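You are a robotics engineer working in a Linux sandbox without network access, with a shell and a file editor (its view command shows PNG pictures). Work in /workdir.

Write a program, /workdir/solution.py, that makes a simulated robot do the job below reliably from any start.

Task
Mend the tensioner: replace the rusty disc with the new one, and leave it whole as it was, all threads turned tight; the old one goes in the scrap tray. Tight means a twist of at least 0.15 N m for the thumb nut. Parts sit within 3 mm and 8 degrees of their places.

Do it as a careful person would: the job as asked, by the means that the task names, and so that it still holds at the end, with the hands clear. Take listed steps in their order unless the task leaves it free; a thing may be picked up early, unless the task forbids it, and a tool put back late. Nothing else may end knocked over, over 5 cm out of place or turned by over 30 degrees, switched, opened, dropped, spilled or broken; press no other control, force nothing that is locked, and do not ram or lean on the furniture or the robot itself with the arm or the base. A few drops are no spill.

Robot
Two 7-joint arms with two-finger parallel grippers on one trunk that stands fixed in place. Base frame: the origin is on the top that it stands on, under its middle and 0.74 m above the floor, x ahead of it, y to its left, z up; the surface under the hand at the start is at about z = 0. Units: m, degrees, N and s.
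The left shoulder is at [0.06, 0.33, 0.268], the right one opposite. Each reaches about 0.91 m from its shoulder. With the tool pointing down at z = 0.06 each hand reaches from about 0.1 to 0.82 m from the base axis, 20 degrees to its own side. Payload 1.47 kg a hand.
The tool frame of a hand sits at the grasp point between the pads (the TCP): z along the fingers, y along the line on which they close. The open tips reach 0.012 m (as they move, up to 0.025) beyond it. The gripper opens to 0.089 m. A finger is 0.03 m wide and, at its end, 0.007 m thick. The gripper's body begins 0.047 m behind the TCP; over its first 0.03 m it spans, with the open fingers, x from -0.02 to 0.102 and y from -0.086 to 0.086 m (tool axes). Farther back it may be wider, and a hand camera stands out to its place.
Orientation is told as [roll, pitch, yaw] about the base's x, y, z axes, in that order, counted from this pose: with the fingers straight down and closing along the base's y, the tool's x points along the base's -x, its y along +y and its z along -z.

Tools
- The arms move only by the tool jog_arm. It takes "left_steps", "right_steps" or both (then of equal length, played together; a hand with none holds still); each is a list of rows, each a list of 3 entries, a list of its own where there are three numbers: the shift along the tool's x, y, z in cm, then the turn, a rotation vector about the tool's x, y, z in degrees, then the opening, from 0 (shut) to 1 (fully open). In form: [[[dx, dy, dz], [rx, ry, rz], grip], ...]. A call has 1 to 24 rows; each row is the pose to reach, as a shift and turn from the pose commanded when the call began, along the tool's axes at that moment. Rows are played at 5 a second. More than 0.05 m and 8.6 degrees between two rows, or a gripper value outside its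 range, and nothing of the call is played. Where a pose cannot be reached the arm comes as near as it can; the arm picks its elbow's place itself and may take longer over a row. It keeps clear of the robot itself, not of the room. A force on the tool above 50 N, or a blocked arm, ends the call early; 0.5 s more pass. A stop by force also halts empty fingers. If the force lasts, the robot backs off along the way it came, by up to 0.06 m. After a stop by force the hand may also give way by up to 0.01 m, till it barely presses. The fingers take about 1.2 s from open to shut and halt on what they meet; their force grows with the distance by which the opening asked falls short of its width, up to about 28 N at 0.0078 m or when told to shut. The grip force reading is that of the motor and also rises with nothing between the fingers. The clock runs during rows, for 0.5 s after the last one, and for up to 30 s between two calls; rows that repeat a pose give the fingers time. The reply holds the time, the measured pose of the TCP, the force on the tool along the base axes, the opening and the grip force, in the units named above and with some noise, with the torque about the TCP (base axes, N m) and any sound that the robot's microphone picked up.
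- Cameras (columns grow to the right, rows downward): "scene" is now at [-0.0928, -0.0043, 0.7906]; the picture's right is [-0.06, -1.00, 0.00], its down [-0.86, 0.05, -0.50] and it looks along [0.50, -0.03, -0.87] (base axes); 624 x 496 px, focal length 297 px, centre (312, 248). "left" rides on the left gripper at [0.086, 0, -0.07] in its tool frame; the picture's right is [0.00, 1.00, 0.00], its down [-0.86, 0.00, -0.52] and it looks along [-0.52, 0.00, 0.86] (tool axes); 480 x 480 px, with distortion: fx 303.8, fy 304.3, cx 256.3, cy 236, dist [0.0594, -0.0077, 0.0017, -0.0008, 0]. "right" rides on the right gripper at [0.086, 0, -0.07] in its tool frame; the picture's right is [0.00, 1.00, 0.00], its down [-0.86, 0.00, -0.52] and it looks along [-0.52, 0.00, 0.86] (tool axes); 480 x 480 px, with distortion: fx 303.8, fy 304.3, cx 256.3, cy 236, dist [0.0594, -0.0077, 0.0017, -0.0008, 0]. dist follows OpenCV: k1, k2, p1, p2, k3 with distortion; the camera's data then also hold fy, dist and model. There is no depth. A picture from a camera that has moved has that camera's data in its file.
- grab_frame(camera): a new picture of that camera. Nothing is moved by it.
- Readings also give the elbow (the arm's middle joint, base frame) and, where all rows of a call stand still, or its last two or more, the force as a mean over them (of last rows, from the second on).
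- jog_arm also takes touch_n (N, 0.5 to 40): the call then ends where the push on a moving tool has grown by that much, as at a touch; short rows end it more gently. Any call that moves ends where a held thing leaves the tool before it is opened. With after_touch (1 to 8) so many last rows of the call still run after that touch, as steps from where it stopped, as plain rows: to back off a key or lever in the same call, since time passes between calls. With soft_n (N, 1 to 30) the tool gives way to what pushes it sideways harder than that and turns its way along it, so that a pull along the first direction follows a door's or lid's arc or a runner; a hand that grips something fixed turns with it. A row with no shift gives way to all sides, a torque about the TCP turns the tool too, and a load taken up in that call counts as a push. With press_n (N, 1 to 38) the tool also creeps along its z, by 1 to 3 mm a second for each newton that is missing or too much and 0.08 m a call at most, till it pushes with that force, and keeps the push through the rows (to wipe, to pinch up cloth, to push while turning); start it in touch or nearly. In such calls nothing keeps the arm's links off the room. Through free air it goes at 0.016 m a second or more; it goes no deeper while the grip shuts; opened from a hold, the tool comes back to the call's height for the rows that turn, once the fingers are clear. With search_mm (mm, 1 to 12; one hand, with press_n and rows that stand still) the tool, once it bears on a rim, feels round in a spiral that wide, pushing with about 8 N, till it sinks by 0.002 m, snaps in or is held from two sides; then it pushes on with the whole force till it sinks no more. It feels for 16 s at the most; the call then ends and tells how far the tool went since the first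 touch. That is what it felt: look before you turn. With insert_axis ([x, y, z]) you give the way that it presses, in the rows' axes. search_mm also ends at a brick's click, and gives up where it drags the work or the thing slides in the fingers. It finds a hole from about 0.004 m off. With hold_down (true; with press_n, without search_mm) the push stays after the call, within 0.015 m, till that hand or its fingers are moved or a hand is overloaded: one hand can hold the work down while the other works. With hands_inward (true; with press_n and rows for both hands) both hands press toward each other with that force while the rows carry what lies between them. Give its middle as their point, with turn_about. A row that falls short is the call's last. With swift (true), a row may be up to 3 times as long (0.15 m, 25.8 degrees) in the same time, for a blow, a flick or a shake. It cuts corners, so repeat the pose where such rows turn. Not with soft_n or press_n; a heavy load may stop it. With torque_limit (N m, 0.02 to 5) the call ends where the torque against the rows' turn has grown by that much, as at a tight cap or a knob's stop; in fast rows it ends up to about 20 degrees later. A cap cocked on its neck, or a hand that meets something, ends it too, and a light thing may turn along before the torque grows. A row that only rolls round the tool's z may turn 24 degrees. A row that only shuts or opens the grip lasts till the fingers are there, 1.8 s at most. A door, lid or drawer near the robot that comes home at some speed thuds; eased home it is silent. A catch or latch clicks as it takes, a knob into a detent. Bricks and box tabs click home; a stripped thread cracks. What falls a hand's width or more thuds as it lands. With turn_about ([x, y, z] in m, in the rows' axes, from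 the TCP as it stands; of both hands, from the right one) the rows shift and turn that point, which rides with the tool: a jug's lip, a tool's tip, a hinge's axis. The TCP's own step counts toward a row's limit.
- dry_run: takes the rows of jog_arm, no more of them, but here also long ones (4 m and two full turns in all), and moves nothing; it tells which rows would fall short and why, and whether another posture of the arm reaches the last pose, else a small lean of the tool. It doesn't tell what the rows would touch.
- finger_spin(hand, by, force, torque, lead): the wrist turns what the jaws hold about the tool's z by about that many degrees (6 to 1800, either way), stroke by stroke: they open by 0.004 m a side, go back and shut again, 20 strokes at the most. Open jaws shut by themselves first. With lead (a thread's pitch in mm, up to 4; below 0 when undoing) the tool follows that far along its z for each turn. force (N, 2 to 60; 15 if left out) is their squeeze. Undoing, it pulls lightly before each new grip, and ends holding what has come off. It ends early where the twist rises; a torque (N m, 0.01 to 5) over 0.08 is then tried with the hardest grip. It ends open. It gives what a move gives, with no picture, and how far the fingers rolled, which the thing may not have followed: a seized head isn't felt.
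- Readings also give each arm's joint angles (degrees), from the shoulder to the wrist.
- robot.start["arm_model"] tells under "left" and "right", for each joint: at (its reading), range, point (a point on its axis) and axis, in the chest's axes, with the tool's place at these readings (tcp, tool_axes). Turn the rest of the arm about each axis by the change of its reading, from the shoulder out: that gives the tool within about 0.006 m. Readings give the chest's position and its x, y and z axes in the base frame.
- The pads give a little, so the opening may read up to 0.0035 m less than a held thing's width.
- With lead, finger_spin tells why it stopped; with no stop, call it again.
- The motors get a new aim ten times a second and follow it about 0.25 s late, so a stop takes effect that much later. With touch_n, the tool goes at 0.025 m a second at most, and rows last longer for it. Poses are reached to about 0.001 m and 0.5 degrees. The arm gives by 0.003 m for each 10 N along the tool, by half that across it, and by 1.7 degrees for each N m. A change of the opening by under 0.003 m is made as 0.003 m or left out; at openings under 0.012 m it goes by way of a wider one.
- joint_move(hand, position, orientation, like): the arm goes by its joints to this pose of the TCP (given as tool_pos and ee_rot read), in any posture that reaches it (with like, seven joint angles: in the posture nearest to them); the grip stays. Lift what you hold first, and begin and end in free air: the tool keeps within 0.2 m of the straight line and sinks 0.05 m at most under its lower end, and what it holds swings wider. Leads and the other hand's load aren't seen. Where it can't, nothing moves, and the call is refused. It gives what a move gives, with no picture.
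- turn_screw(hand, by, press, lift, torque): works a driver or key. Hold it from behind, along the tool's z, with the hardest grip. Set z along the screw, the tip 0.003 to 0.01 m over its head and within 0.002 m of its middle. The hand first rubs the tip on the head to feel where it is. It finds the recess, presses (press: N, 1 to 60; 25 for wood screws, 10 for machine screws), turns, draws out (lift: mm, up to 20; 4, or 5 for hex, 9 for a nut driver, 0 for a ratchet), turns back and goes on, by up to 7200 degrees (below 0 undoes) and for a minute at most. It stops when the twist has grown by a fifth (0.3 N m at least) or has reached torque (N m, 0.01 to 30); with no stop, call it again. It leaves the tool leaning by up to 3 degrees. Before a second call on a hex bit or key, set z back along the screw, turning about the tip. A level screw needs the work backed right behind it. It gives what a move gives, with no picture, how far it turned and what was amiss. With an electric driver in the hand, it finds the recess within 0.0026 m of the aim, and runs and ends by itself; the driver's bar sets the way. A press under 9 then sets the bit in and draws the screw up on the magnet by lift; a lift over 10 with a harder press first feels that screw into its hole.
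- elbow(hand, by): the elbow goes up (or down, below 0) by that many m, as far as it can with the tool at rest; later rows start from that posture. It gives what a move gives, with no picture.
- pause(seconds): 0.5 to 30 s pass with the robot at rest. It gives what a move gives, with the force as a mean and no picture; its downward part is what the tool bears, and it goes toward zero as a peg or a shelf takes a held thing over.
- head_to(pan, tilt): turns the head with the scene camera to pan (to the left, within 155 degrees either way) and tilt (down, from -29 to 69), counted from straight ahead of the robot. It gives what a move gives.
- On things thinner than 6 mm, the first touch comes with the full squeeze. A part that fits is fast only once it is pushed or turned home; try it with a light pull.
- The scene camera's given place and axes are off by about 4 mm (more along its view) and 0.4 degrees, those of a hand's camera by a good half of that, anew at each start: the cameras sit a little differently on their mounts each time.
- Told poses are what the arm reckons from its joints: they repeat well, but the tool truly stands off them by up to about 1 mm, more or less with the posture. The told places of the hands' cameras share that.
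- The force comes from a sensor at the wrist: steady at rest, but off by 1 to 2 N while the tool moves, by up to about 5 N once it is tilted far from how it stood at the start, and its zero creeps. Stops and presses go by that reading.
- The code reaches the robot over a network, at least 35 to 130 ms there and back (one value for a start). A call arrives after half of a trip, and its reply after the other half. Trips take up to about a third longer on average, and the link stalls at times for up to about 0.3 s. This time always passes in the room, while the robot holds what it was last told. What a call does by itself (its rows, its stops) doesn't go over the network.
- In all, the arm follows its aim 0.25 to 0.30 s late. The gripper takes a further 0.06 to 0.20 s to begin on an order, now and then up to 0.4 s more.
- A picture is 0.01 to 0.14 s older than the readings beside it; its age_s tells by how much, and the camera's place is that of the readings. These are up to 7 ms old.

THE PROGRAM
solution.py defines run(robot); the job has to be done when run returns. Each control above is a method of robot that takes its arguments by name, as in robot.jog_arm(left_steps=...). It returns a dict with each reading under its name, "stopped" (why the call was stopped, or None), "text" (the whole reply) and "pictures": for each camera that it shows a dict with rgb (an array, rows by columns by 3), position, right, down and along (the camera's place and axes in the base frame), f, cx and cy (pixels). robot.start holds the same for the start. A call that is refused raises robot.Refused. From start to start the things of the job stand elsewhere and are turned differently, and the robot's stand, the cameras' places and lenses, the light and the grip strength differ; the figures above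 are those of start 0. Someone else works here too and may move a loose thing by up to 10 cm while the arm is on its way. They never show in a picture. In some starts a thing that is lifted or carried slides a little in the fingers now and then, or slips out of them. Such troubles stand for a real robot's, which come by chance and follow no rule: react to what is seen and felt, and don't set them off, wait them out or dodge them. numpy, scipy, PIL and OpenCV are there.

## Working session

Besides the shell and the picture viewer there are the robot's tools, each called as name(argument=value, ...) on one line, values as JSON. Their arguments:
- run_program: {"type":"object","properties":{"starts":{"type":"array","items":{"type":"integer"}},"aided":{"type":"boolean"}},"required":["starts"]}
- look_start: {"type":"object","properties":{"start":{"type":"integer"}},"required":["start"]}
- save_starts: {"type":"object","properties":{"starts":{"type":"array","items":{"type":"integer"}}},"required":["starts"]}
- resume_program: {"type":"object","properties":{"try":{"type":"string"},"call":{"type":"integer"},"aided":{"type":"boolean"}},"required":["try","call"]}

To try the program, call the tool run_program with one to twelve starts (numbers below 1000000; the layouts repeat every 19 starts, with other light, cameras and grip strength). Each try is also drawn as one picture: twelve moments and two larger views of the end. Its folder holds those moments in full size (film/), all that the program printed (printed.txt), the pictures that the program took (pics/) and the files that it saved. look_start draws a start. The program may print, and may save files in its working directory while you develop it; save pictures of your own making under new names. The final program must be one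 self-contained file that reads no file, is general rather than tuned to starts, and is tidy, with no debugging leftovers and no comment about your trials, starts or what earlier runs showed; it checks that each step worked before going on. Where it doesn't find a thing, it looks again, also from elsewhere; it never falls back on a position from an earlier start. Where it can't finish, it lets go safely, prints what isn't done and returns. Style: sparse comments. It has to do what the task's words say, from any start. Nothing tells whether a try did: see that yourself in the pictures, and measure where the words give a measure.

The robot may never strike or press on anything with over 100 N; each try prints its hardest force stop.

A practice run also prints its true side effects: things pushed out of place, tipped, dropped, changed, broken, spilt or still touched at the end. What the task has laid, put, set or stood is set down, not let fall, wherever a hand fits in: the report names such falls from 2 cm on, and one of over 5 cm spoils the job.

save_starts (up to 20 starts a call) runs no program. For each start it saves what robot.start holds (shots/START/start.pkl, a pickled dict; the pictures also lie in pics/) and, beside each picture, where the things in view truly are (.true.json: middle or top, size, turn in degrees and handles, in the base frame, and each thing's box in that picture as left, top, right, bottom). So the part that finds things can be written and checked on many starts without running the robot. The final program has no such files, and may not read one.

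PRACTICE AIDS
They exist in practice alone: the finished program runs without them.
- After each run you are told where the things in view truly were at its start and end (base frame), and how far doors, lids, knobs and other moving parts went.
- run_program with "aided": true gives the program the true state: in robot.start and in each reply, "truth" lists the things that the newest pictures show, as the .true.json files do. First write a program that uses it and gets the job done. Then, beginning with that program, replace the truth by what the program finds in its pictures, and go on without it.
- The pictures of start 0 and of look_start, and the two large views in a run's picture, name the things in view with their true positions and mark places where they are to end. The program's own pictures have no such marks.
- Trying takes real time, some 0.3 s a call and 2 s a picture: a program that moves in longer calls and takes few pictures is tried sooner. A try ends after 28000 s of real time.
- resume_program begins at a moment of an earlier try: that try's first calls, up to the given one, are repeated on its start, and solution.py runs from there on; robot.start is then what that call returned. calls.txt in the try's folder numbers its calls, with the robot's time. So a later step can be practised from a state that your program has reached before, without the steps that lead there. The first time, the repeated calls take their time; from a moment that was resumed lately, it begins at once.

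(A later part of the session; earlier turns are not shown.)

```bash
cd /workdir && cat dev/build.sh && cat src/b_models.py src/c_arm.py
```

```text
#!/bin/bash
# usage: build.sh [final|dev] [experiment file]
cd /workdir
python3 - "$@" <<'P'
import sys,glob
parts=[open(f).read().rstrip('\n')+'\n' for f in sorted(glob.glob('src/[a-z]_*.py'))]
s='\n\n'.join(parts)
if len(sys.argv)<2 or sys.argv[1]!='final':
    if len(sys.argv)>2: s+='\n\n'+open(sys.argv[2]).read()
    s+=open('dev/wrap.py').read()
compile(s,'solution.py','exec')
open('solution.py','w').write(s); print(len(s.split('\n')),'lines')
P
def green(r, b, light):
    return (r < -0.11) & (r > -0.7) & (b < -0.06) & (light < 1.3)


def blue(r, b, light):
    return (b > 0.35) & (r < -0.1)


def red(r, b, light):
    return (r > 0.55) & (b > -0.3)


def rust(r, b, light):
    return (r > 0.3) & (b < -0.2)


def brass(r, b, light):
    return (r - b > 0.65) & (r > -0.05)


def black(r, b, light):
    return (light < 0.42) & (np.abs(r) < 0.5) & (np.abs(r - b) < 0.65) & ~green(r, b, light)


def steel(r, b, light):
    return (np.abs(r) < 0.2) & (b < 0.2) & (b > -0.4) & (light > 0.35)


def wire(r, b, light):
    return (np.abs(r) < 0.4) & (b > -0.3) & (b < 0.55)


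def pointing(tilt, azimuth):
    return turned(azimuth) @ Rot.from_euler('y', tilt, degrees=True).apply(UP)


def tilt_of(axis):
    return np.degrees(np.arccos(np.clip(axis[2], -1, 1)))


class Part:
    """A round part, in mm: seat is its foot's height on the post, tips the fingertips' over its foot.

    patch is where its colour shows; above and held are its outlines when upright, as in arcs().
    top and bottom are the lines that show from either side, dome the height of a rounded underside.
    """

    def __init__(self, name, radius, height, seat, tips, paint, patch, above, held=None, top=(), bottom=None, dome=0):
        self.name, self.paint, self.patch = name, paint, patch
        self.radius, self.height, self.seat, self.tips = radius * MM, height * MM, seat * MM, tips * MM
        self.above, self.held = above, held or above
        self.top, self.bottom, self.dome = list(top), list(bottom or top), dome
        self.even = not (bottom or dome)

    def score(self, shot, foot, axis=UP, spec=None, blur=0.6):
        edges = shot.support(*arcs(spec or self.above, foot, axis, shot.eye), blur).mean(-1)
        paint = self.paint(*shot.colour(arcs(self.patch, foot, axis, shot.eye)[0])).mean(-1)
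        return edges - np.maximum(0.7 - paint, 0)

    def locate(self, shot, near, half, axis=UP, spec=None):
        """Its foot, at near's height and within half of it, and how well it matches there."""
        foot = np.array(near, float)
        for half, step, blur in ((half, 1.2 * MM, 1.2), (1.5 * MM, 0.3 * MM, 0.6)):
            feet = grid(foot, half, step, foot[2])
            foot = feet[np.argmax(self.score(shot, feet, axis, spec, blur))]
        xy = fit(lambda x: [(shot, *arcs(spec or self.above, at(x, foot[2]), axis, shot.eye))],
                 foot[:2], [MM, MM], (1.5, 1.2))
        return at(xy, foot[2]), float(self.score(shot, foot, axis, spec))

    def depth(self, axis):
        """How far its lowest point lies under its middle."""
        return self.height / 2 * abs(axis[2]) + self.radius * np.hypot(*axis[:2])

    def contour(self, shot, middle, axis, view):
        """Outline points, their tangents and points within; view is the cosine between axis and eye."""
        r, h = self.radius / MM - 0.2, self.height / MM
        low, high, lines, axis = (self.dome, h, self.top, axis) if view > 0 else (0, h - self.dome, self.bottom, -axis)
        foot = middle - axis * self.height / 2
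        lines = [line for line in lines if abs(view) > 0.35 or line[1] < h]
        inset = 1.2 if self is SPRING else 0.25
        rims, along = arcs([(r, high - inset, 88, 180), (r, low + inset, 0, 88)] + lines, foot, axis, shot.eye)
        within = arcs([(0.75 * r, h, 0, 180), (r, (low + high) / 2, 0, 50)], foot, axis, shot.eye)[0]
        if self is SPRING:
            return rims, along, within
        levels = np.linspace(low, high, int((high - low) * np.sqrt(1 - view ** 2) / 1.8) + 3)[1:-1]
        flanks = arcs([(r, z, 80, 96) for z in levels], foot, axis, shot.eye)[0]
        return np.concatenate([rims, flanks], -2), np.concatenate([along, flanks * 0 + axis], -2), within

    def match(self, shots, middle, axis, blur=0.6):
        """How well it fits the pictures, of which the worst may be blocked."""
        scores = []
        for shot in shots:
            view = axis @ unit(shot.eye - middle.reshape(-1, 3).mean(0))
            points, tangents, within = self.contour(shot, middle, axis, view)
            paint = self.paint(*shot.colour(within)).mean(-1)
            edges = shot.support(points, tangents, blur, self is SPRING)
            edges = np.tanh(2 * edges) if self is SPRING else edges
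            scores.append(edges.mean(-1) - np.maximum(0.6 - paint, 0))
        return np.average(np.sort(scores, 0), 0, [0.3] + [1] * (len(shots) - 1))

    def refine(self, shots, middle, axis):
        """Fit its middle and axis, which is taken as upright or level where it nearly is."""
        views = [axis @ unit(shot.eye - middle) for shot in shots]
        sway = (0.15, 0.15)
        for _ in range(2):
            side = unit(np.cross(UP, axis + (1e-6, 0, 0)))
            ways = np.array([np.cross(side, axis), side])
            x = fit(lambda x: [(shot, *self.contour(shot, x[:3], unit(axis + x[3:] @ ways), view)[:2])
                               for shot, view in zip(shots, views)], [*middle, 0, 0], [2 * MM] * 3 + list(sway),
                    (3, 2, 1.5, 1.2))
            middle, axis = x[:3], unit(axis + x[3:] @ ways)
            rest = round(tilt_of(axis) / 90) * 90
            if abs(tilt_of(axis) - rest) > (12 if rest == 90 else 8):
                return self.match(shots, middle, axis) - 0.03, middle, axis
            axis = pointing(rest, np.degrees(np.arctan2(axis[1], axis[0])))
            sway = (1e-6, 0.1 if rest == 90 else 1e-6)
        return self.match(shots, middle, axis), middle, axis

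    def pose(self, shots, near, floor):
        """The match, middle and axis of the part, lying in any way near a place."""
        found = []
        for tilt, count in ((0, 1), (22, 6), (45, 12), (68, 16), (90, 36), (112, 16), (135, 12), (158, 6), (180, 1)):
            for azimuth in np.arange(count) * 360 / count:
                axis = pointing(tilt, azimuth)
                if self.even and (tilt > 90 or tilt == 90 and azimuth >= 180):
                    continue
                middles = np.vstack([grid(near, 0.021, 2 * MM, self.depth(axis) + z) for z in (0, 6 * MM, 12 * MM)])
                middles[:, 2] += floor(middles)
                scores = self.match(shots, middles, axis, 1.5) + 0.08 * (tilt % 90 == 0)
                found.append((scores.max(), middles[np.argmax(scores)], axis))
        found.sort(key=lambda f: -f[0])
        if self is SPRING:
            _, middle, axis = found[0]
            middles = grid(middle, 1.8 * MM, 0.6 * MM, middle[2])
            axes = [turned(yaw) @ axis for yaw in (0, -8, -4, 4, 8)]
            scores = np.array([self.match(shots, middles, a, 1.5) for a in axes])
            i, j = np.unravel_index(np.argmax(scores), scores.shape)
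            return scores.max(), middles[j], axes[i]
        match, middle, axis = max((self.refine(shots, middle, sign * axis) for _, middle, axis in found[:6]
                                   for sign in ((1,) if self.even else (1, -1))), key=lambda f: f[0])
        if self is RING:
            axis = axis if digits(shots, middle, axis) > digits(shots, middle, -axis) else -axis
        elif self.dome and abs(axis[2]) > 0.7:
            axis = axis * np.sign(axis[2])
            axis = -axis if self is NEW and bulges(shots, middle, axis, floor(middle)) else axis
        return match, middle, axis


def digits(shots, middle, axis):
    """The share of white print on the ring's face that axis points out of."""
    shares = []
    for shot in shots:
        if axis @ unit(shot.eye - middle) > 0.25:
            light = shot.colour(arcs([(r, 4.5, 0, 180) for r in (12, 13, 14)], middle, axis, shot.eye)[0])[2]
            shares.append((light > 1.5 * np.median(light) + 0.1).mean())
    return np.median(shares) if shares else 0.06


def dial(shot, foot):
    """The ring's print, unrolled by whole degrees."""
    a, r = np.meshgrid(np.radians(np.arange(360)), np.arange(11.5, 16.1, 0.4) * MM)
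    light = shot.colour(foot + np.stack([r * np.cos(a), r * np.sin(a), 0 * r + RING.height], -1))[2]
    return light - gaussian_filter(light, (2, 4), mode=('nearest', 'wrap'))


def dial_turn(shot, foot, wanted):
    """The turn that brings the ring's numbers back to where they were."""
    spectra = [np.fft.rfft(dial(shot, place)).conj() for place in grid(foot, 0.6 * MM, 0.2 * MM, foot[2])]
    return int(np.argmax(np.fft.irfft((spectra * np.fft.rfft(wanted)).sum(1)).max(0)))


def bulges(shots, middle, axis, floor):
    """Whether a disc shows its domed side, where the hole stands proud of the rim."""
    _, _, rim, hole = fit(lambda x: [(shot, *arcs([(16, x[2], 110, 180), (3.3, x[3], 0, 180)],
                                                  at(x, middle[2]), axis, shot.eye)) for shot in shots],
                          [*middle[:2], 2, 2.5], [2 * MM, 2 * MM, 2, 2], (3, 2, 1.5, 1.2))
    return hole - rim + max(5 - rim - (middle[2] - floor) / MM, 0) > 1.3


DISC_FACE, DISC_HOLE = [(10, 5, 0, 150)], [(3.3, 5, 0, 180)]
LOWER = Part('lower disc', 16, 5, 45, 0, steel, [(10, 4, 0, 150)], [(16, 3, 85, 165), (16, 0.4, 0, 85)])
OLD = Part('rusty disc', 16, 5, 50, 0, rust, DISC_FACE, [(16, 5, 70, 180), (16, 2.3, 0, 70)] + DISC_HOLE,
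           top=DISC_HOLE, dome=2)
NEW = Part('new disc', 16, 5, 50, -4, steel, DISC_FACE, [(16, 5, 0, 180)] + DISC_HOLE, top=DISC_HOLE, dome=2)
CUP = Part('spring cup', 12.5, 9, 55, 1.3, brass, [(12.5, 4.5, 0, 70)],
           above=[(12.4, 0.3, 0, 85), (12.4, 8.8, 80, 125), (10.3, 9, 0, 90)],
           held=[(12.4, 0.3, 0, 65), (10.3, 9, 0, 80), (12.4, 8.8, 0, 120)],
           top=[(10.3, 9, 0, 120)], bottom=[(3.3, 9, 0, 180)])
SPRING = Part('spring', 8.5, 20, 58, 8, wire, [(8.5, 12, 0, 60), (8.5, 16, 0, 60)],
              above=[(8.3, 19.3, 70, 180), (6.2, 19.5, 0, 180), (8.3, 1, 0, 50)],
              top=[(8.3, z, 0, 72) for z in (4.5, 8, 11.5, 15, 18.5)])
RING = Part('number ring', 17.5, 9, 78, 1.2, black, [(17.5, 4.5, 0, 70)],
            above=[(17.2, 8.8, 85, 180), (17.3, 0.4, 0, 85)],
            held=[(17.2, 8.8, 125, 180), (17.3, 0.4, 0, 60)])
NUT = Part('thumb nut', 12, 12, 87, 2.2, steel, [(7.5, 12, 0, 180)],
           above=[(11.6, 12, 0, 180), (3.25, 12, 0, 180), (12, 0.7, 0, 80)],
           held=[(11.6, 12, 0, 60), (11.6, 12, 120, 180), (3.25, 12, 0, 180), (12, 0.7, 0, 55)],
           top=[(11.6, 12, 0, 88), (3.25, 12, 0, 180)])
MENDED = [NEW, CUP, SPRING, RING, NUT]
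POST_TOP = 96 * MM
PITCH = 1 * MM


def find_post(shot, near, half):
    """The post's place from the fixed lower disc's near edge, which stands out against the block."""
    xy, edge = np.array(near[:2], float), [(15.7, 45.8, 0, 80)]
    for half, step in ((half, MM), (1.2 * MM, 0.3 * MM)):
        feet = grid(xy, half, step, 0)
        outer, inner = (green(*shot.colour(arcs([(r, 45.3, 0, 80)], feet, UP, shot.eye)[0])).mean(-1)
                        for r in (17.5, 15.0))
        score = (shot.support(*arcs(edge, feet, UP, shot.eye)).mean(-1) + outer - inner) / 2
        xy = feet[np.argmax(score), :2]
    return fit(lambda x: [(shot, *arcs(edge, at(x, 0), UP, shot.eye))], xy, [MM, MM], (1.2, 1.0)), score.max()


def spring_in_cup(shot, foot):
    coils = arcs([(8.3, 15, 0, 60), (8.3, 19, 0, 60)], foot, UP, shot.eye)[0]
    return brass(*shot.colour(coils)).mean() < 0.2


def bare_table(shot, points):
    smooth = np.log(cv2.GaussianBlur(shot.rgb, (0, 0), 1.3) + 10)
    slope = np.sqrt(sum(cv2.Sobel(smooth, cv2.CV_32F, *d, scale=1 / 8) ** 2 for d in ((1, 0), (0, 1))).mean(2))
    uv = shot.project(points)
    r, g, b = np.moveaxis(sample(smooth, uv), -1, 0)
    light = np.exp(g) / (shot.level + 6)
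    return (sample(slope, uv) < 0.035) & (np.abs(r - g) < 0.1) & (np.abs(b - g) < 0.1) & (light > 0.5)


class Slab:
    """A coloured box on the table; sizes in mm."""

    def __init__(self, name, length, width, height, paint):
        self.name, self.paint = name, paint
        self.half, self.height = np.array([length, width]) * MM / 2, height * MM
        self.xy, self.yaw = None, 0.0

    def outside(self, points):
        """Distance from its edge, negative within."""
        local = (np.asarray(points)[..., :2] - self.xy) @ turned(self.yaw)[:2, :2]
        return (np.abs(local) - self.half).max(-1)

    def candidates(self, shot, near, half, count=1):
        """The best matches of its top face as (score, xy, yaw)."""
        step, reach = 2 * MM, 40
        points = grid(near, half + reach * step, step, self.height * 0.8)
        n = int(round(np.sqrt(len(points))))
        mask = (self.paint(*shot.colour(points)) & shot.sees(points)).reshape(n, n).astype(np.float32)
        offsets = grid((0, 0), reach * step, step, 0)
        best, yaws = np.zeros((n, n), np.float32), np.zeros((n, n))
        for yaw in range(0, 180, 4):
            out = (np.abs(offsets @ turned(yaw))[:, :2] - self.half).max(1).reshape(2 * reach + 1, -1)
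            inside, border = (out < 0) & (out > -0.012), (out > 0.002) & (out < 0.014)
            score = cv2.filter2D(mask, -1, inside / inside.sum() - border / border.sum())
            yaws[score > best] = yaw
            best = np.maximum(best, score)
        found, best = [], best.ravel()
        for _ in range(count):
            i = np.argmax(best)
            found.append((float(best[i]), points[i, :2], yaws.flat[i]))
            best[np.linalg.norm(points - points[i], axis=1) < 0.05] = 0
        return found

    def place(self, xy, yaw):
        self.xy, self.yaw = np.array(xy[:2], float), self.yaw + (yaw - self.yaw + 90) % 180 - 90
OPEN = 0.0888
DOWN = np.diag([-1.0, 1.0, -1.0])


class Trouble(Exception):
    """A step failed in a way that another go may mend."""


def attitude(yaw, lean=0.0):
    """Tool axes; a positive lean tips the hand's body away from its camera side."""
    return turned(yaw) @ Rot.from_euler('y', lean, degrees=True).as_matrix() @ DOWN


def reach(gap):
    """How far the fingertips stand beyond the TCP; they swing on links."""
    return np.sqrt(0.055 ** 2 - (gap / 2 - 0.0089) ** 2) - 0.030


def hand_points(gap):
    """Points on the hand's lower surfaces, in the tool frame."""
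    tip = reach(gap)
    profile = [(0, 0), (7, 0), (0, 8), (0, 16), (10, 6), (13, 12), (16, 20), (20, 28), (30, 40)]
    profile = [(gap / 2 + y * MM, tip - z * MM) for y, z in profile] + [(gap / 2 + 0.04, -0.035), (0.075, -0.047)]
    points = [(x, s * y, z) for y, z in profile for s in (-1, 1) for x in np.linspace(-0.015, 0.015, 5)]
    points += [(x, y, np.interp(x, (0.03, 0.06, 0.102), (-0.047, -0.055, -0.072)))
               for x in np.linspace(-0.02, 0.102, 12) for y in np.linspace(-0.045, 0.045, 9)]
    points += [(0.055 * np.cos(a), 0.055 * np.sin(a), z) for a in np.radians(range(0, 360, 15))
               for z in (-0.085, -0.13, -0.18)]
    return np.array(points)


class Arm:
    """One arm; pos, rot and gap are what it was last told."""

    def __init__(self, robot, side):
        self.robot, self.side, self.reply = robot, side, robot.start
        self.model = robot.start['arm_model'][side]
        self.chest = np.array(robot.start['chest position'])
        self.shoulder = (self.chest + self.model['point'][0])[:2]
        self.pos, self.rot = self.measured()
        self.gap, self.width, self.adrift = OPEN, None, False

    def read(self, name):
        return np.array(self.reply[f'{self.side}_{name}'])

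    def measured(self):
        return self.read('tool_pos'), Rot.from_euler('xyz', self.read('ee_rot'), degrees=True).as_matrix() @ DOWN

    def bearing(self, xy):
        """Direction from the shoulder; the wrist turns from about 5 to 355 degrees beyond it."""
        d = np.asarray(xy)[:2] - self.shoulder
        return np.degrees(np.arctan2(d[1], d[0]))

    @property
    def yaw(self):
        low = self.bearing(self.pos)
        return (np.degrees(np.arctan2(-self.rot[0, 1], self.rot[1, 1])) - low) % 360 + low

    @property
    def lean(self):
        return np.degrees(np.arctan2(self.rot[2, 0], -self.rot[2, 2]))

    def within_turn(self, yaw, xy):
        low = self.bearing(xy)
        return low + np.clip((yaw - low) % 360, 10, 348)

    def forward(self, joints):
        """The tool's place and axes at these joint angles."""
        rot, shift = np.eye(3), np.zeros(3)
        for point, axis, zero, angle in zip(self.model['point'], self.model['axis'], self.model['at'], joints):
            turn = Rot.from_rotvec(unit(np.array(axis)) * np.radians(angle - zero)).as_matrix()
            rot, shift = rot @ turn, rot @ (point - turn @ point) + shift
        return rot @ self.model['tcp'] + shift + self.chest, rot @ np.array(self.model['tool_axes']).T

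    def joints_for(self, pos, yaw, lean=0.0):
        """Joint angles with the elbow upright, or None where there are none."""
        def misfit(joints):
            p, r = self.forward(joints)
            return np.r_[(p - pos) * 10, Rot.from_matrix(r.T @ attitude(yaw, lean)).as_rotvec(), joints[2] * 0.001]

        limits, low = np.array(self.model['range']).T + [[6], [-6]], self.bearing(pos)
        seed = [-low, -15, 0, 130, 0, 60, np.clip(yaw - low - 179, -165, 165)]
        result = least_squares(misfit, seed, bounds=limits, max_nfev=40)
        return result.x if np.abs(result.fun).max() < 0.015 else None

    def swing(self, joints):
        pos, rot = self.forward(joints)
        angles = Rot.from_matrix(rot @ DOWN).as_euler('xyz', degrees=True)
        self.reply = self.robot.joint_move(hand=self.side, position=pos.tolist(), orientation=angles.tolist(),
                                           like=[float(q) for q in joints])
        self.pos, self.rot = self.measured() if self.reply['stopped'] else (pos, rot)
        if self.reply['stopped']:
            raise Trouble(self.reply['stopped'])

    def send(self, rows, pos, rot, **options):
        """Play rows that end at pos and rot; returns why they stopped short, if they did."""
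        self.reply = self.robot.jog_arm(**{f'{self.side}_steps': rows}, **options)
        stopped = self.reply['stopped']
        if stopped and "on the row's line" in self.reply['text']:
            way = unit(pos - self.pos)
            self.pos = self.pos + way * (way @ (self.measured()[0] - self.pos))
        else:
            self.pos, self.rot = self.measured() if stopped or 'press_n' in options else (pos, rot)
        if self.width and self.read('finger_gap') < self.width - 4 * MM:
            self.width = None
            raise Trouble('the part slipped from the fingers')
        return stopped

    def rows(self, way):
        return [[(self.rot.T @ (p - self.pos) * 100).tolist(),
                 Rot.from_matrix(self.rot.T @ r).as_rotvec(degrees=True).tolist(), self.gap / OPEN] for p, r in way]

    def reaches(self, pos, yaw, lean):
        """Whether a dry run gets there, coming upright from above."""
        stops = [np.r_[self.pos, self.yaw, self.lean], np.r_[self.pos[:2], 0.16, self.yaw, 0],
                 np.r_[pos[:2], 0.16, yaw, 0], np.r_[pos + 0.04 * UP, yaw, lean], np.r_[pos, yaw, lean]]
        way = [(s[:3], attitude(*s[3:])) for a, b in zip(stops, stops[1:]) for s in np.linspace(a, b, 5)[1:]]
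        return 'would fall short' not in self.robot.dry_run(**{f'{self.side}_steps': self.rows(way)})['text']

    def play(self, way, **options):
        for i in range(0, len(way), 20):
            stopped = self.send(self.rows(way[i:i + 20]), *way[i:i + 20][-1], **options)
            if stopped:
                return stopped
        return None

    def line(self, pos, yaw=None, lean=None, step=0.03, point=np.zeros(3)):
        """Poses that take a point of the tool frame straight to pos."""
        start = np.r_[self.pos + self.rot @ point, self.yaw, self.lean]
        change = np.r_[pos, start[3] if yaw is None else yaw, start[4] if lean is None else lean] - start
        n = int(max(np.linalg.norm(change[:3]) / step, np.linalg.norm(change[3:]) / 7)) + 1
        states = [start + change * (i + 1) / n for i in range(n)]
        return [(s[:3] - attitude(*s[3:]) @ point, attitude(*s[3:])) for s in states]

    def move(self, *target, **how):
        self.follow(self.line(*target, **how))

    def follow(self, way):
        stopped = self.play(way + way[-1:])
        if stopped:
            raise Trouble(stopped)
        pos, rot = self.measured()
        if np.linalg.norm(pos - self.pos) > 5 * MM or Rot.from_matrix(rot.T @ self.rot).magnitude() > 0.1:
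            self.pos, self.rot = pos, rot
            raise Trouble('the arm fell short')
        if self.adrift and not self.width:
            self.pos, self.adrift = pos, False
            self.follow(way[-1:])

    def feel(self, pos, force=2.0, step=3 * MM, point=np.zeros(3)):
        """Go to pos slowly; returns whether something was touched on the way."""
        return bool(self.play(self.line(pos, step=step, point=point), touch_n=force))

    def roll(self, angle, advance=0.0, rate=24, **options):
        """Turn about the tool's z, clockwise seen from behind, and follow along it."""
        n = int(np.ceil(abs(angle) / rate))
        rows = [[[0, 0, advance * 100 * (i + 1) / n], [0, 0, angle * (i + 1) / n], self.gap / OPEN] for i in range(n)]
        return self.send(rows, self.pos + self.rot[:, 2] * advance, self.rot @ turned(angle), **options)

    def turn_to(self, yaw):
        if abs(yaw - self.yaw) > 0.5 and self.roll(self.yaw - yaw):
            raise Trouble(self.reply['stopped'])

    def press(self, force, **options):
        """Push along the tool; if no stop ends it, the commanded pose is unknown till the hand is free again."""
        rows = self.rows([(self.pos, self.rot)] * 4)
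        self.adrift = not self.send(rows, self.pos, self.rot, press_n=force, **options)

    def fingers(self, gap):
        self.width, self.gap = None, min(gap, OPEN)
        self.play([(self.pos, self.rot)])

    def grip(self, width):
        self.fingers(max(width - 0.0105, 0.0))
        if abs(self.read('finger_gap') - width + 0.5 * MM) > 2.5 * MM:
            raise Trouble('the fingers did not close on the part')
        self.width = float(self.read('finger_gap'))
```

```bash
cd /workdir && cat src/d_table.py src/e_holds.py
```

```text
class Table:
    """What stands where, as far as it has been seen."""

    CELL, MIDDLE, HALF = 2 * MM, (0.33, 0.03), 0.36

    def __init__(self):
        self.block = Slab('tensioner block', 100, 80, 25, green)
        self.holder = Slab('disc holder', 70, 70, 8, blue)
        self.tray = Slab('scrap tray', 100, 80, 18, red)
        self.stack = [LOWER, OLD, CUP, SPRING, RING, NUT]
        self.loose = {}  # part: (middle, axis)
        self.cells = grid(self.MIDDLE, self.HALF, self.CELL, 0)
        self.shape = (int(round(np.sqrt(len(self.cells)))),) * 2
        self.free = self.clear = self.wall = None

    def lookup(self, image, points):
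        return sample(image, (np.asarray(points)[..., :2] - self.cells[0, :2]) / self.CELL)

    def distance(self, mask):
        return cv2.distanceTransform(mask.reshape(self.shape).astype(np.uint8), cv2.DIST_L2, 5) * self.CELL

    def chart(self, shots):
        """Map the bare table and, the first time, the things that are no part of the job."""
        seen = np.any([shot.sees(self.cells) for shot in shots], 0)
        bare = np.any([shot.sees(self.cells) & bare_table(shot, self.cells) for shot in shots], 0)
        _, labels, stats, _ = cv2.connectedComponentsWithStats((self.distance(bare) > 0.012).astype(np.uint8))
        wide = (labels > 0) & (stats[labels, cv2.CC_STAT_AREA] > 1000)
        bare = (self.distance(~wide) < 0.013).ravel()
        self.free = self.distance(bare)
        if self.clear is None:
            ours = np.any([slab.outside(self.cells) < 0.03 for slab in (self.block, self.holder, self.tray)], 0)
            other = seen & ~bare & ~ours
            self.clear = self.distance(~other)
            # The leaflet is the one wide thing beyond the block; it leans back.
            beyond = other & (self.cells[:, 0] > self.block.xy[0] + 0.05) & (np.abs(self.cells[:, 1] - 0.05) < 0.2)
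            rows = beyond.reshape(self.shape).sum(0)
            front = self.cells[np.argmax(rows > 60), 0] if rows.max() > 60 else np.inf
            self.wall = front

    def floor(self, points):
        """Height of the flat surface that a part would rest on."""
        inside = [slab.outside(points) < 0 for slab in (self.block, self.holder, self.tray)]
        return np.select(inside, [self.block.height, self.holder.height, 4 * MM], 0.0)

    def leaflet(self, points, margin):
        return 1.7 * (points[..., 0] + margin - self.wall).clip(0, 0.16)

    def height(self, points, margin, skip=(), unknown=0.026):
        """An upper bound on the height of whatever stands within margin of the points."""
        xy = points[..., :2]
        other = self.lookup(self.clear, points) < margin + MM
        inside = np.abs(xy - self.MIDDLE).max(-1) < self.HALF - 0.01
        levels = [unknown * (other & inside), self.leaflet(xy, margin)]
        levels += [slab.height * (slab.outside(xy) < margin) for slab in (self.block, self.holder)]
        edge = self.tray.outside(xy)
        levels.append(np.where(edge > -0.008 - margin, self.tray.height, 4 * MM) * (edge < margin))
        columns = [(self.block.xy, 7 * MM, POST_TOP), (self.holder.xy, 9 * MM, 0.016), (self.holder.xy, 2 * MM, 0.025)]
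        columns += [(self.block.xy, part.radius, part.seat + part.height) for part in self.stack if part not in skip]
        for part, (middle, axis) in self.loose.items():
            if part not in skip:
                columns.append((middle[:2], part.radius + 3 * MM * (abs(axis[2]) < 0.9),
                                middle[2] + part.depth(axis) + 0.014 * (part is CUP)))
        levels += [top * (np.linalg.norm(xy - place, axis=-1) < radius + margin) for place, radius, top in columns]
        return np.max(levels, 0)

    def room(self, points, *how):
        return (points[..., 2] - self.height(points, *how)).min(-1)

    def taken(self, part, middle):
        """Whether a part that seems to lie at middle is only another one, or the spring within its cup."""
        for other, (place, its_axis) in self.loose.items():
            if other is CUP and part is SPRING:
                apart = max(np.linalg.norm(np.cross(its_axis, middle - place)) / 0.005, np.linalg.norm(middle - place) / 0.016)
            else:
                apart = np.linalg.norm((middle - place)[:2]) / (other.radius + part.radius - 2 * MM)
            if apart < 1 and (part is SPRING or part.paint is other.paint):
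                return True
        return False

    def spots(self, space, shoulder):
        """Bare places, first those near the block with that much space round them."""
        cells = self.cells[::7]
        free = np.min([self.lookup(self.free, cells)]
                      + [slab.outside(cells) for slab in (self.block, self.holder, self.tray)]
                      + [np.linalg.norm((cells - middle)[:, :2], axis=1) - part.radius
                         for part, (middle, _) in self.loose.items()], 0)
        reachable = (cells[:, 0] > 0.17) & (np.linalg.norm(cells[:, :2] - shoulder, axis=1) > 0.22)
        cost = np.linalg.norm(cells[:, :2] - self.block.xy, axis=1) + 6 * (space - free).clip(0)
        return [cells[i] for i in np.argsort(cost) if reachable[i] and free[i] > 0.024][:900:4]

    def suspects(self, part, near, pairs):
        """Places where pairs of pictures, from the start and from now, differ as the part would make them."""
        cells = self.cells + UP * (self.floor(self.cells) + 5 * MM)[:, None]
        known = [(at(self.block.xy, z), 0.021) for z in np.arange(0.05, 0.101, 0.01)] + [(at(self.holder.xy, 0.018), 0.018)]
        known += [(middle, other.radius + 8 * MM) for other, (middle, _) in self.loose.items() if other is not part]
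        total, count = np.zeros(len(cells)), np.full(len(cells), 0.3)
        for before, now in pairs:
            old, new = (np.log(sample(cv2.GaussianBlur(s.rgb, (0, 0), 1.0), s.project(cells)) + 25) for s in (before, now))
            seen = before.sees(cells) & now.sees(cells)
            old = (old + np.median((new - old)[seen], 0)).reshape(*self.shape, 3).astype(np.float32)
            low, high = (f(old, np.ones((2, 2))).reshape(-1, 3) for f in (cv2.erode, cv2.dilate))
            change = np.maximum(np.maximum(low - new, new - high).max(1) - 0.03, 0)
            rays = unit(cells - now.eye)
            for place, radius in known:
                seen &= np.linalg.norm(np.cross(rays, place - now.eye), axis=1) > radius
            total += seen * np.minimum(change, 0.25) * (0.3 + part.paint(*now.colour(cells)))
            count += seen
        image = (total / count).reshape(self.shape)
        blobs = (cv2.GaussianBlur(image, (0, 0), 3.5) - 0.7 * cv2.GaussianBlur(image, (0, 0), 9)).ravel()
        blobs /= 1 + (np.linalg.norm(cells[:, :2] - near[:2], axis=1) / 0.15) ** 2
        places = []
        while len(places) < 6 and blobs.max() > 0.001:
            places.append(cells[np.argmax(blobs), :2])
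            blobs[np.linalg.norm(cells[:, :2] - places[-1], axis=1) < 0.025] = 0
        return places
Hold = namedtuple('Hold', 'cost pos yaw lean width local end_lean low')
LEANS = np.arange(-44, 67, 11)


def upset(part, tilt, end):
    """The cost of letting a part go at a tilt of end, by how it would come to rest."""
    end = abs((end + 180) % 360 - 180)
    if part.even and part is not RING or part is OLD:
        end = min(end, 180 - end)
    tipping = np.degrees(np.arctan2(2 * part.radius, part.height))
    if end <= tipping - 10:
        return end / tipping
    return 1.5 + abs(end - 85) / 50 if end < 93 and abs(tilt) > 120 and not part.dome else np.inf


def holds(table, part, arm):
    """Ways to take a part as it lies and to set it down more upright, the best first.

    The hand takes it at one lean and leaves it at another. local is the part's middle in the tool frame,
    low the height of the TCP at which either the part or a fingertip then meets the table.
    """
    middle, axis = table.loose[part]
    azimuth = np.degrees(np.arctan2(axis[1], axis[0]))
    yaws = np.arange(0, 360, 20) if abs(axis[2]) > 0.98 else azimuth + np.array([0, 180])
    grips = [(yaw, 2 * part.radius) for yaw in yaws]
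    if abs(axis[2]) < 0.3:
        grips += [(azimuth + turn, part.height) for turn in (90, 270)]
    offset, depth = (v.ravel() for v in np.meshgrid([0, -4, 4, -8, 8, -11, 11, -13, 13], [9, 6, 4, 2.5, 1.5, 0.5]))
    ground, found = max(middle[2] - part.depth(axis) - MM, 0), []
    for yaw, width in grips:
        yaw = arm.within_turn(yaw, middle)
        own = turned(-yaw) @ axis
        tilt = np.degrees(np.arctan2(own[0], own[2]))
        points = np.vstack([hand_points(width + 0.012), hand_points(width)[:20]])
        local = np.stack([offset * MM, 0 * offset, reach(width) - depth * MM], -1)
        for lean in LEANS:
            rot = attitude(yaw, lean)
            pos = middle - local @ rot.T
            hand = pos[:, None] + points @ rot.T
            cramped = np.select([table.room(hand, *how) > 0.2 * MM for how in (
                (6 * MM, [part]), (3 * MM, [part]), (0.0, [part], ground), (-4 * MM, [part], ground))],
                [0, 0.3, 5, 10], np.inf) + np.where(hand[..., 2].min(1) > 0.2 * MM, 0, np.inf)
            bite = depth + part.height / MM / 2 * abs(axis @ rot[:, 2])
            cost = cramped + (8 - bite).clip(0) ** 2 / 30 + (np.abs(offset) - 6).clip(0) ** 2 / 60 + (lean / 110) ** 2
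            for end_lean in LEANS:
                rest = upset(part, tilt, tilt + end_lean - lean) if width != part.height else np.inf
                rest = min(rest, 6.0) if end_lean == lean else rest
                end = attitude(0, end_lean)
                under = part.depth(end @ rot.T @ axis) - local @ end[2]
                low = np.maximum(under, -(points @ end[2]).min())
                total = cost + rest + (low - under) / 0.02 + (end_lean / 110) ** 2
                i = np.argmin(total)
                if total[i] < np.inf:
                    found.append(Hold(total[i], pos[i], yaw, lean, width, local[i], end_lean, low[i]))
    return sorted(found, key=lambda hold: hold.cost)
```

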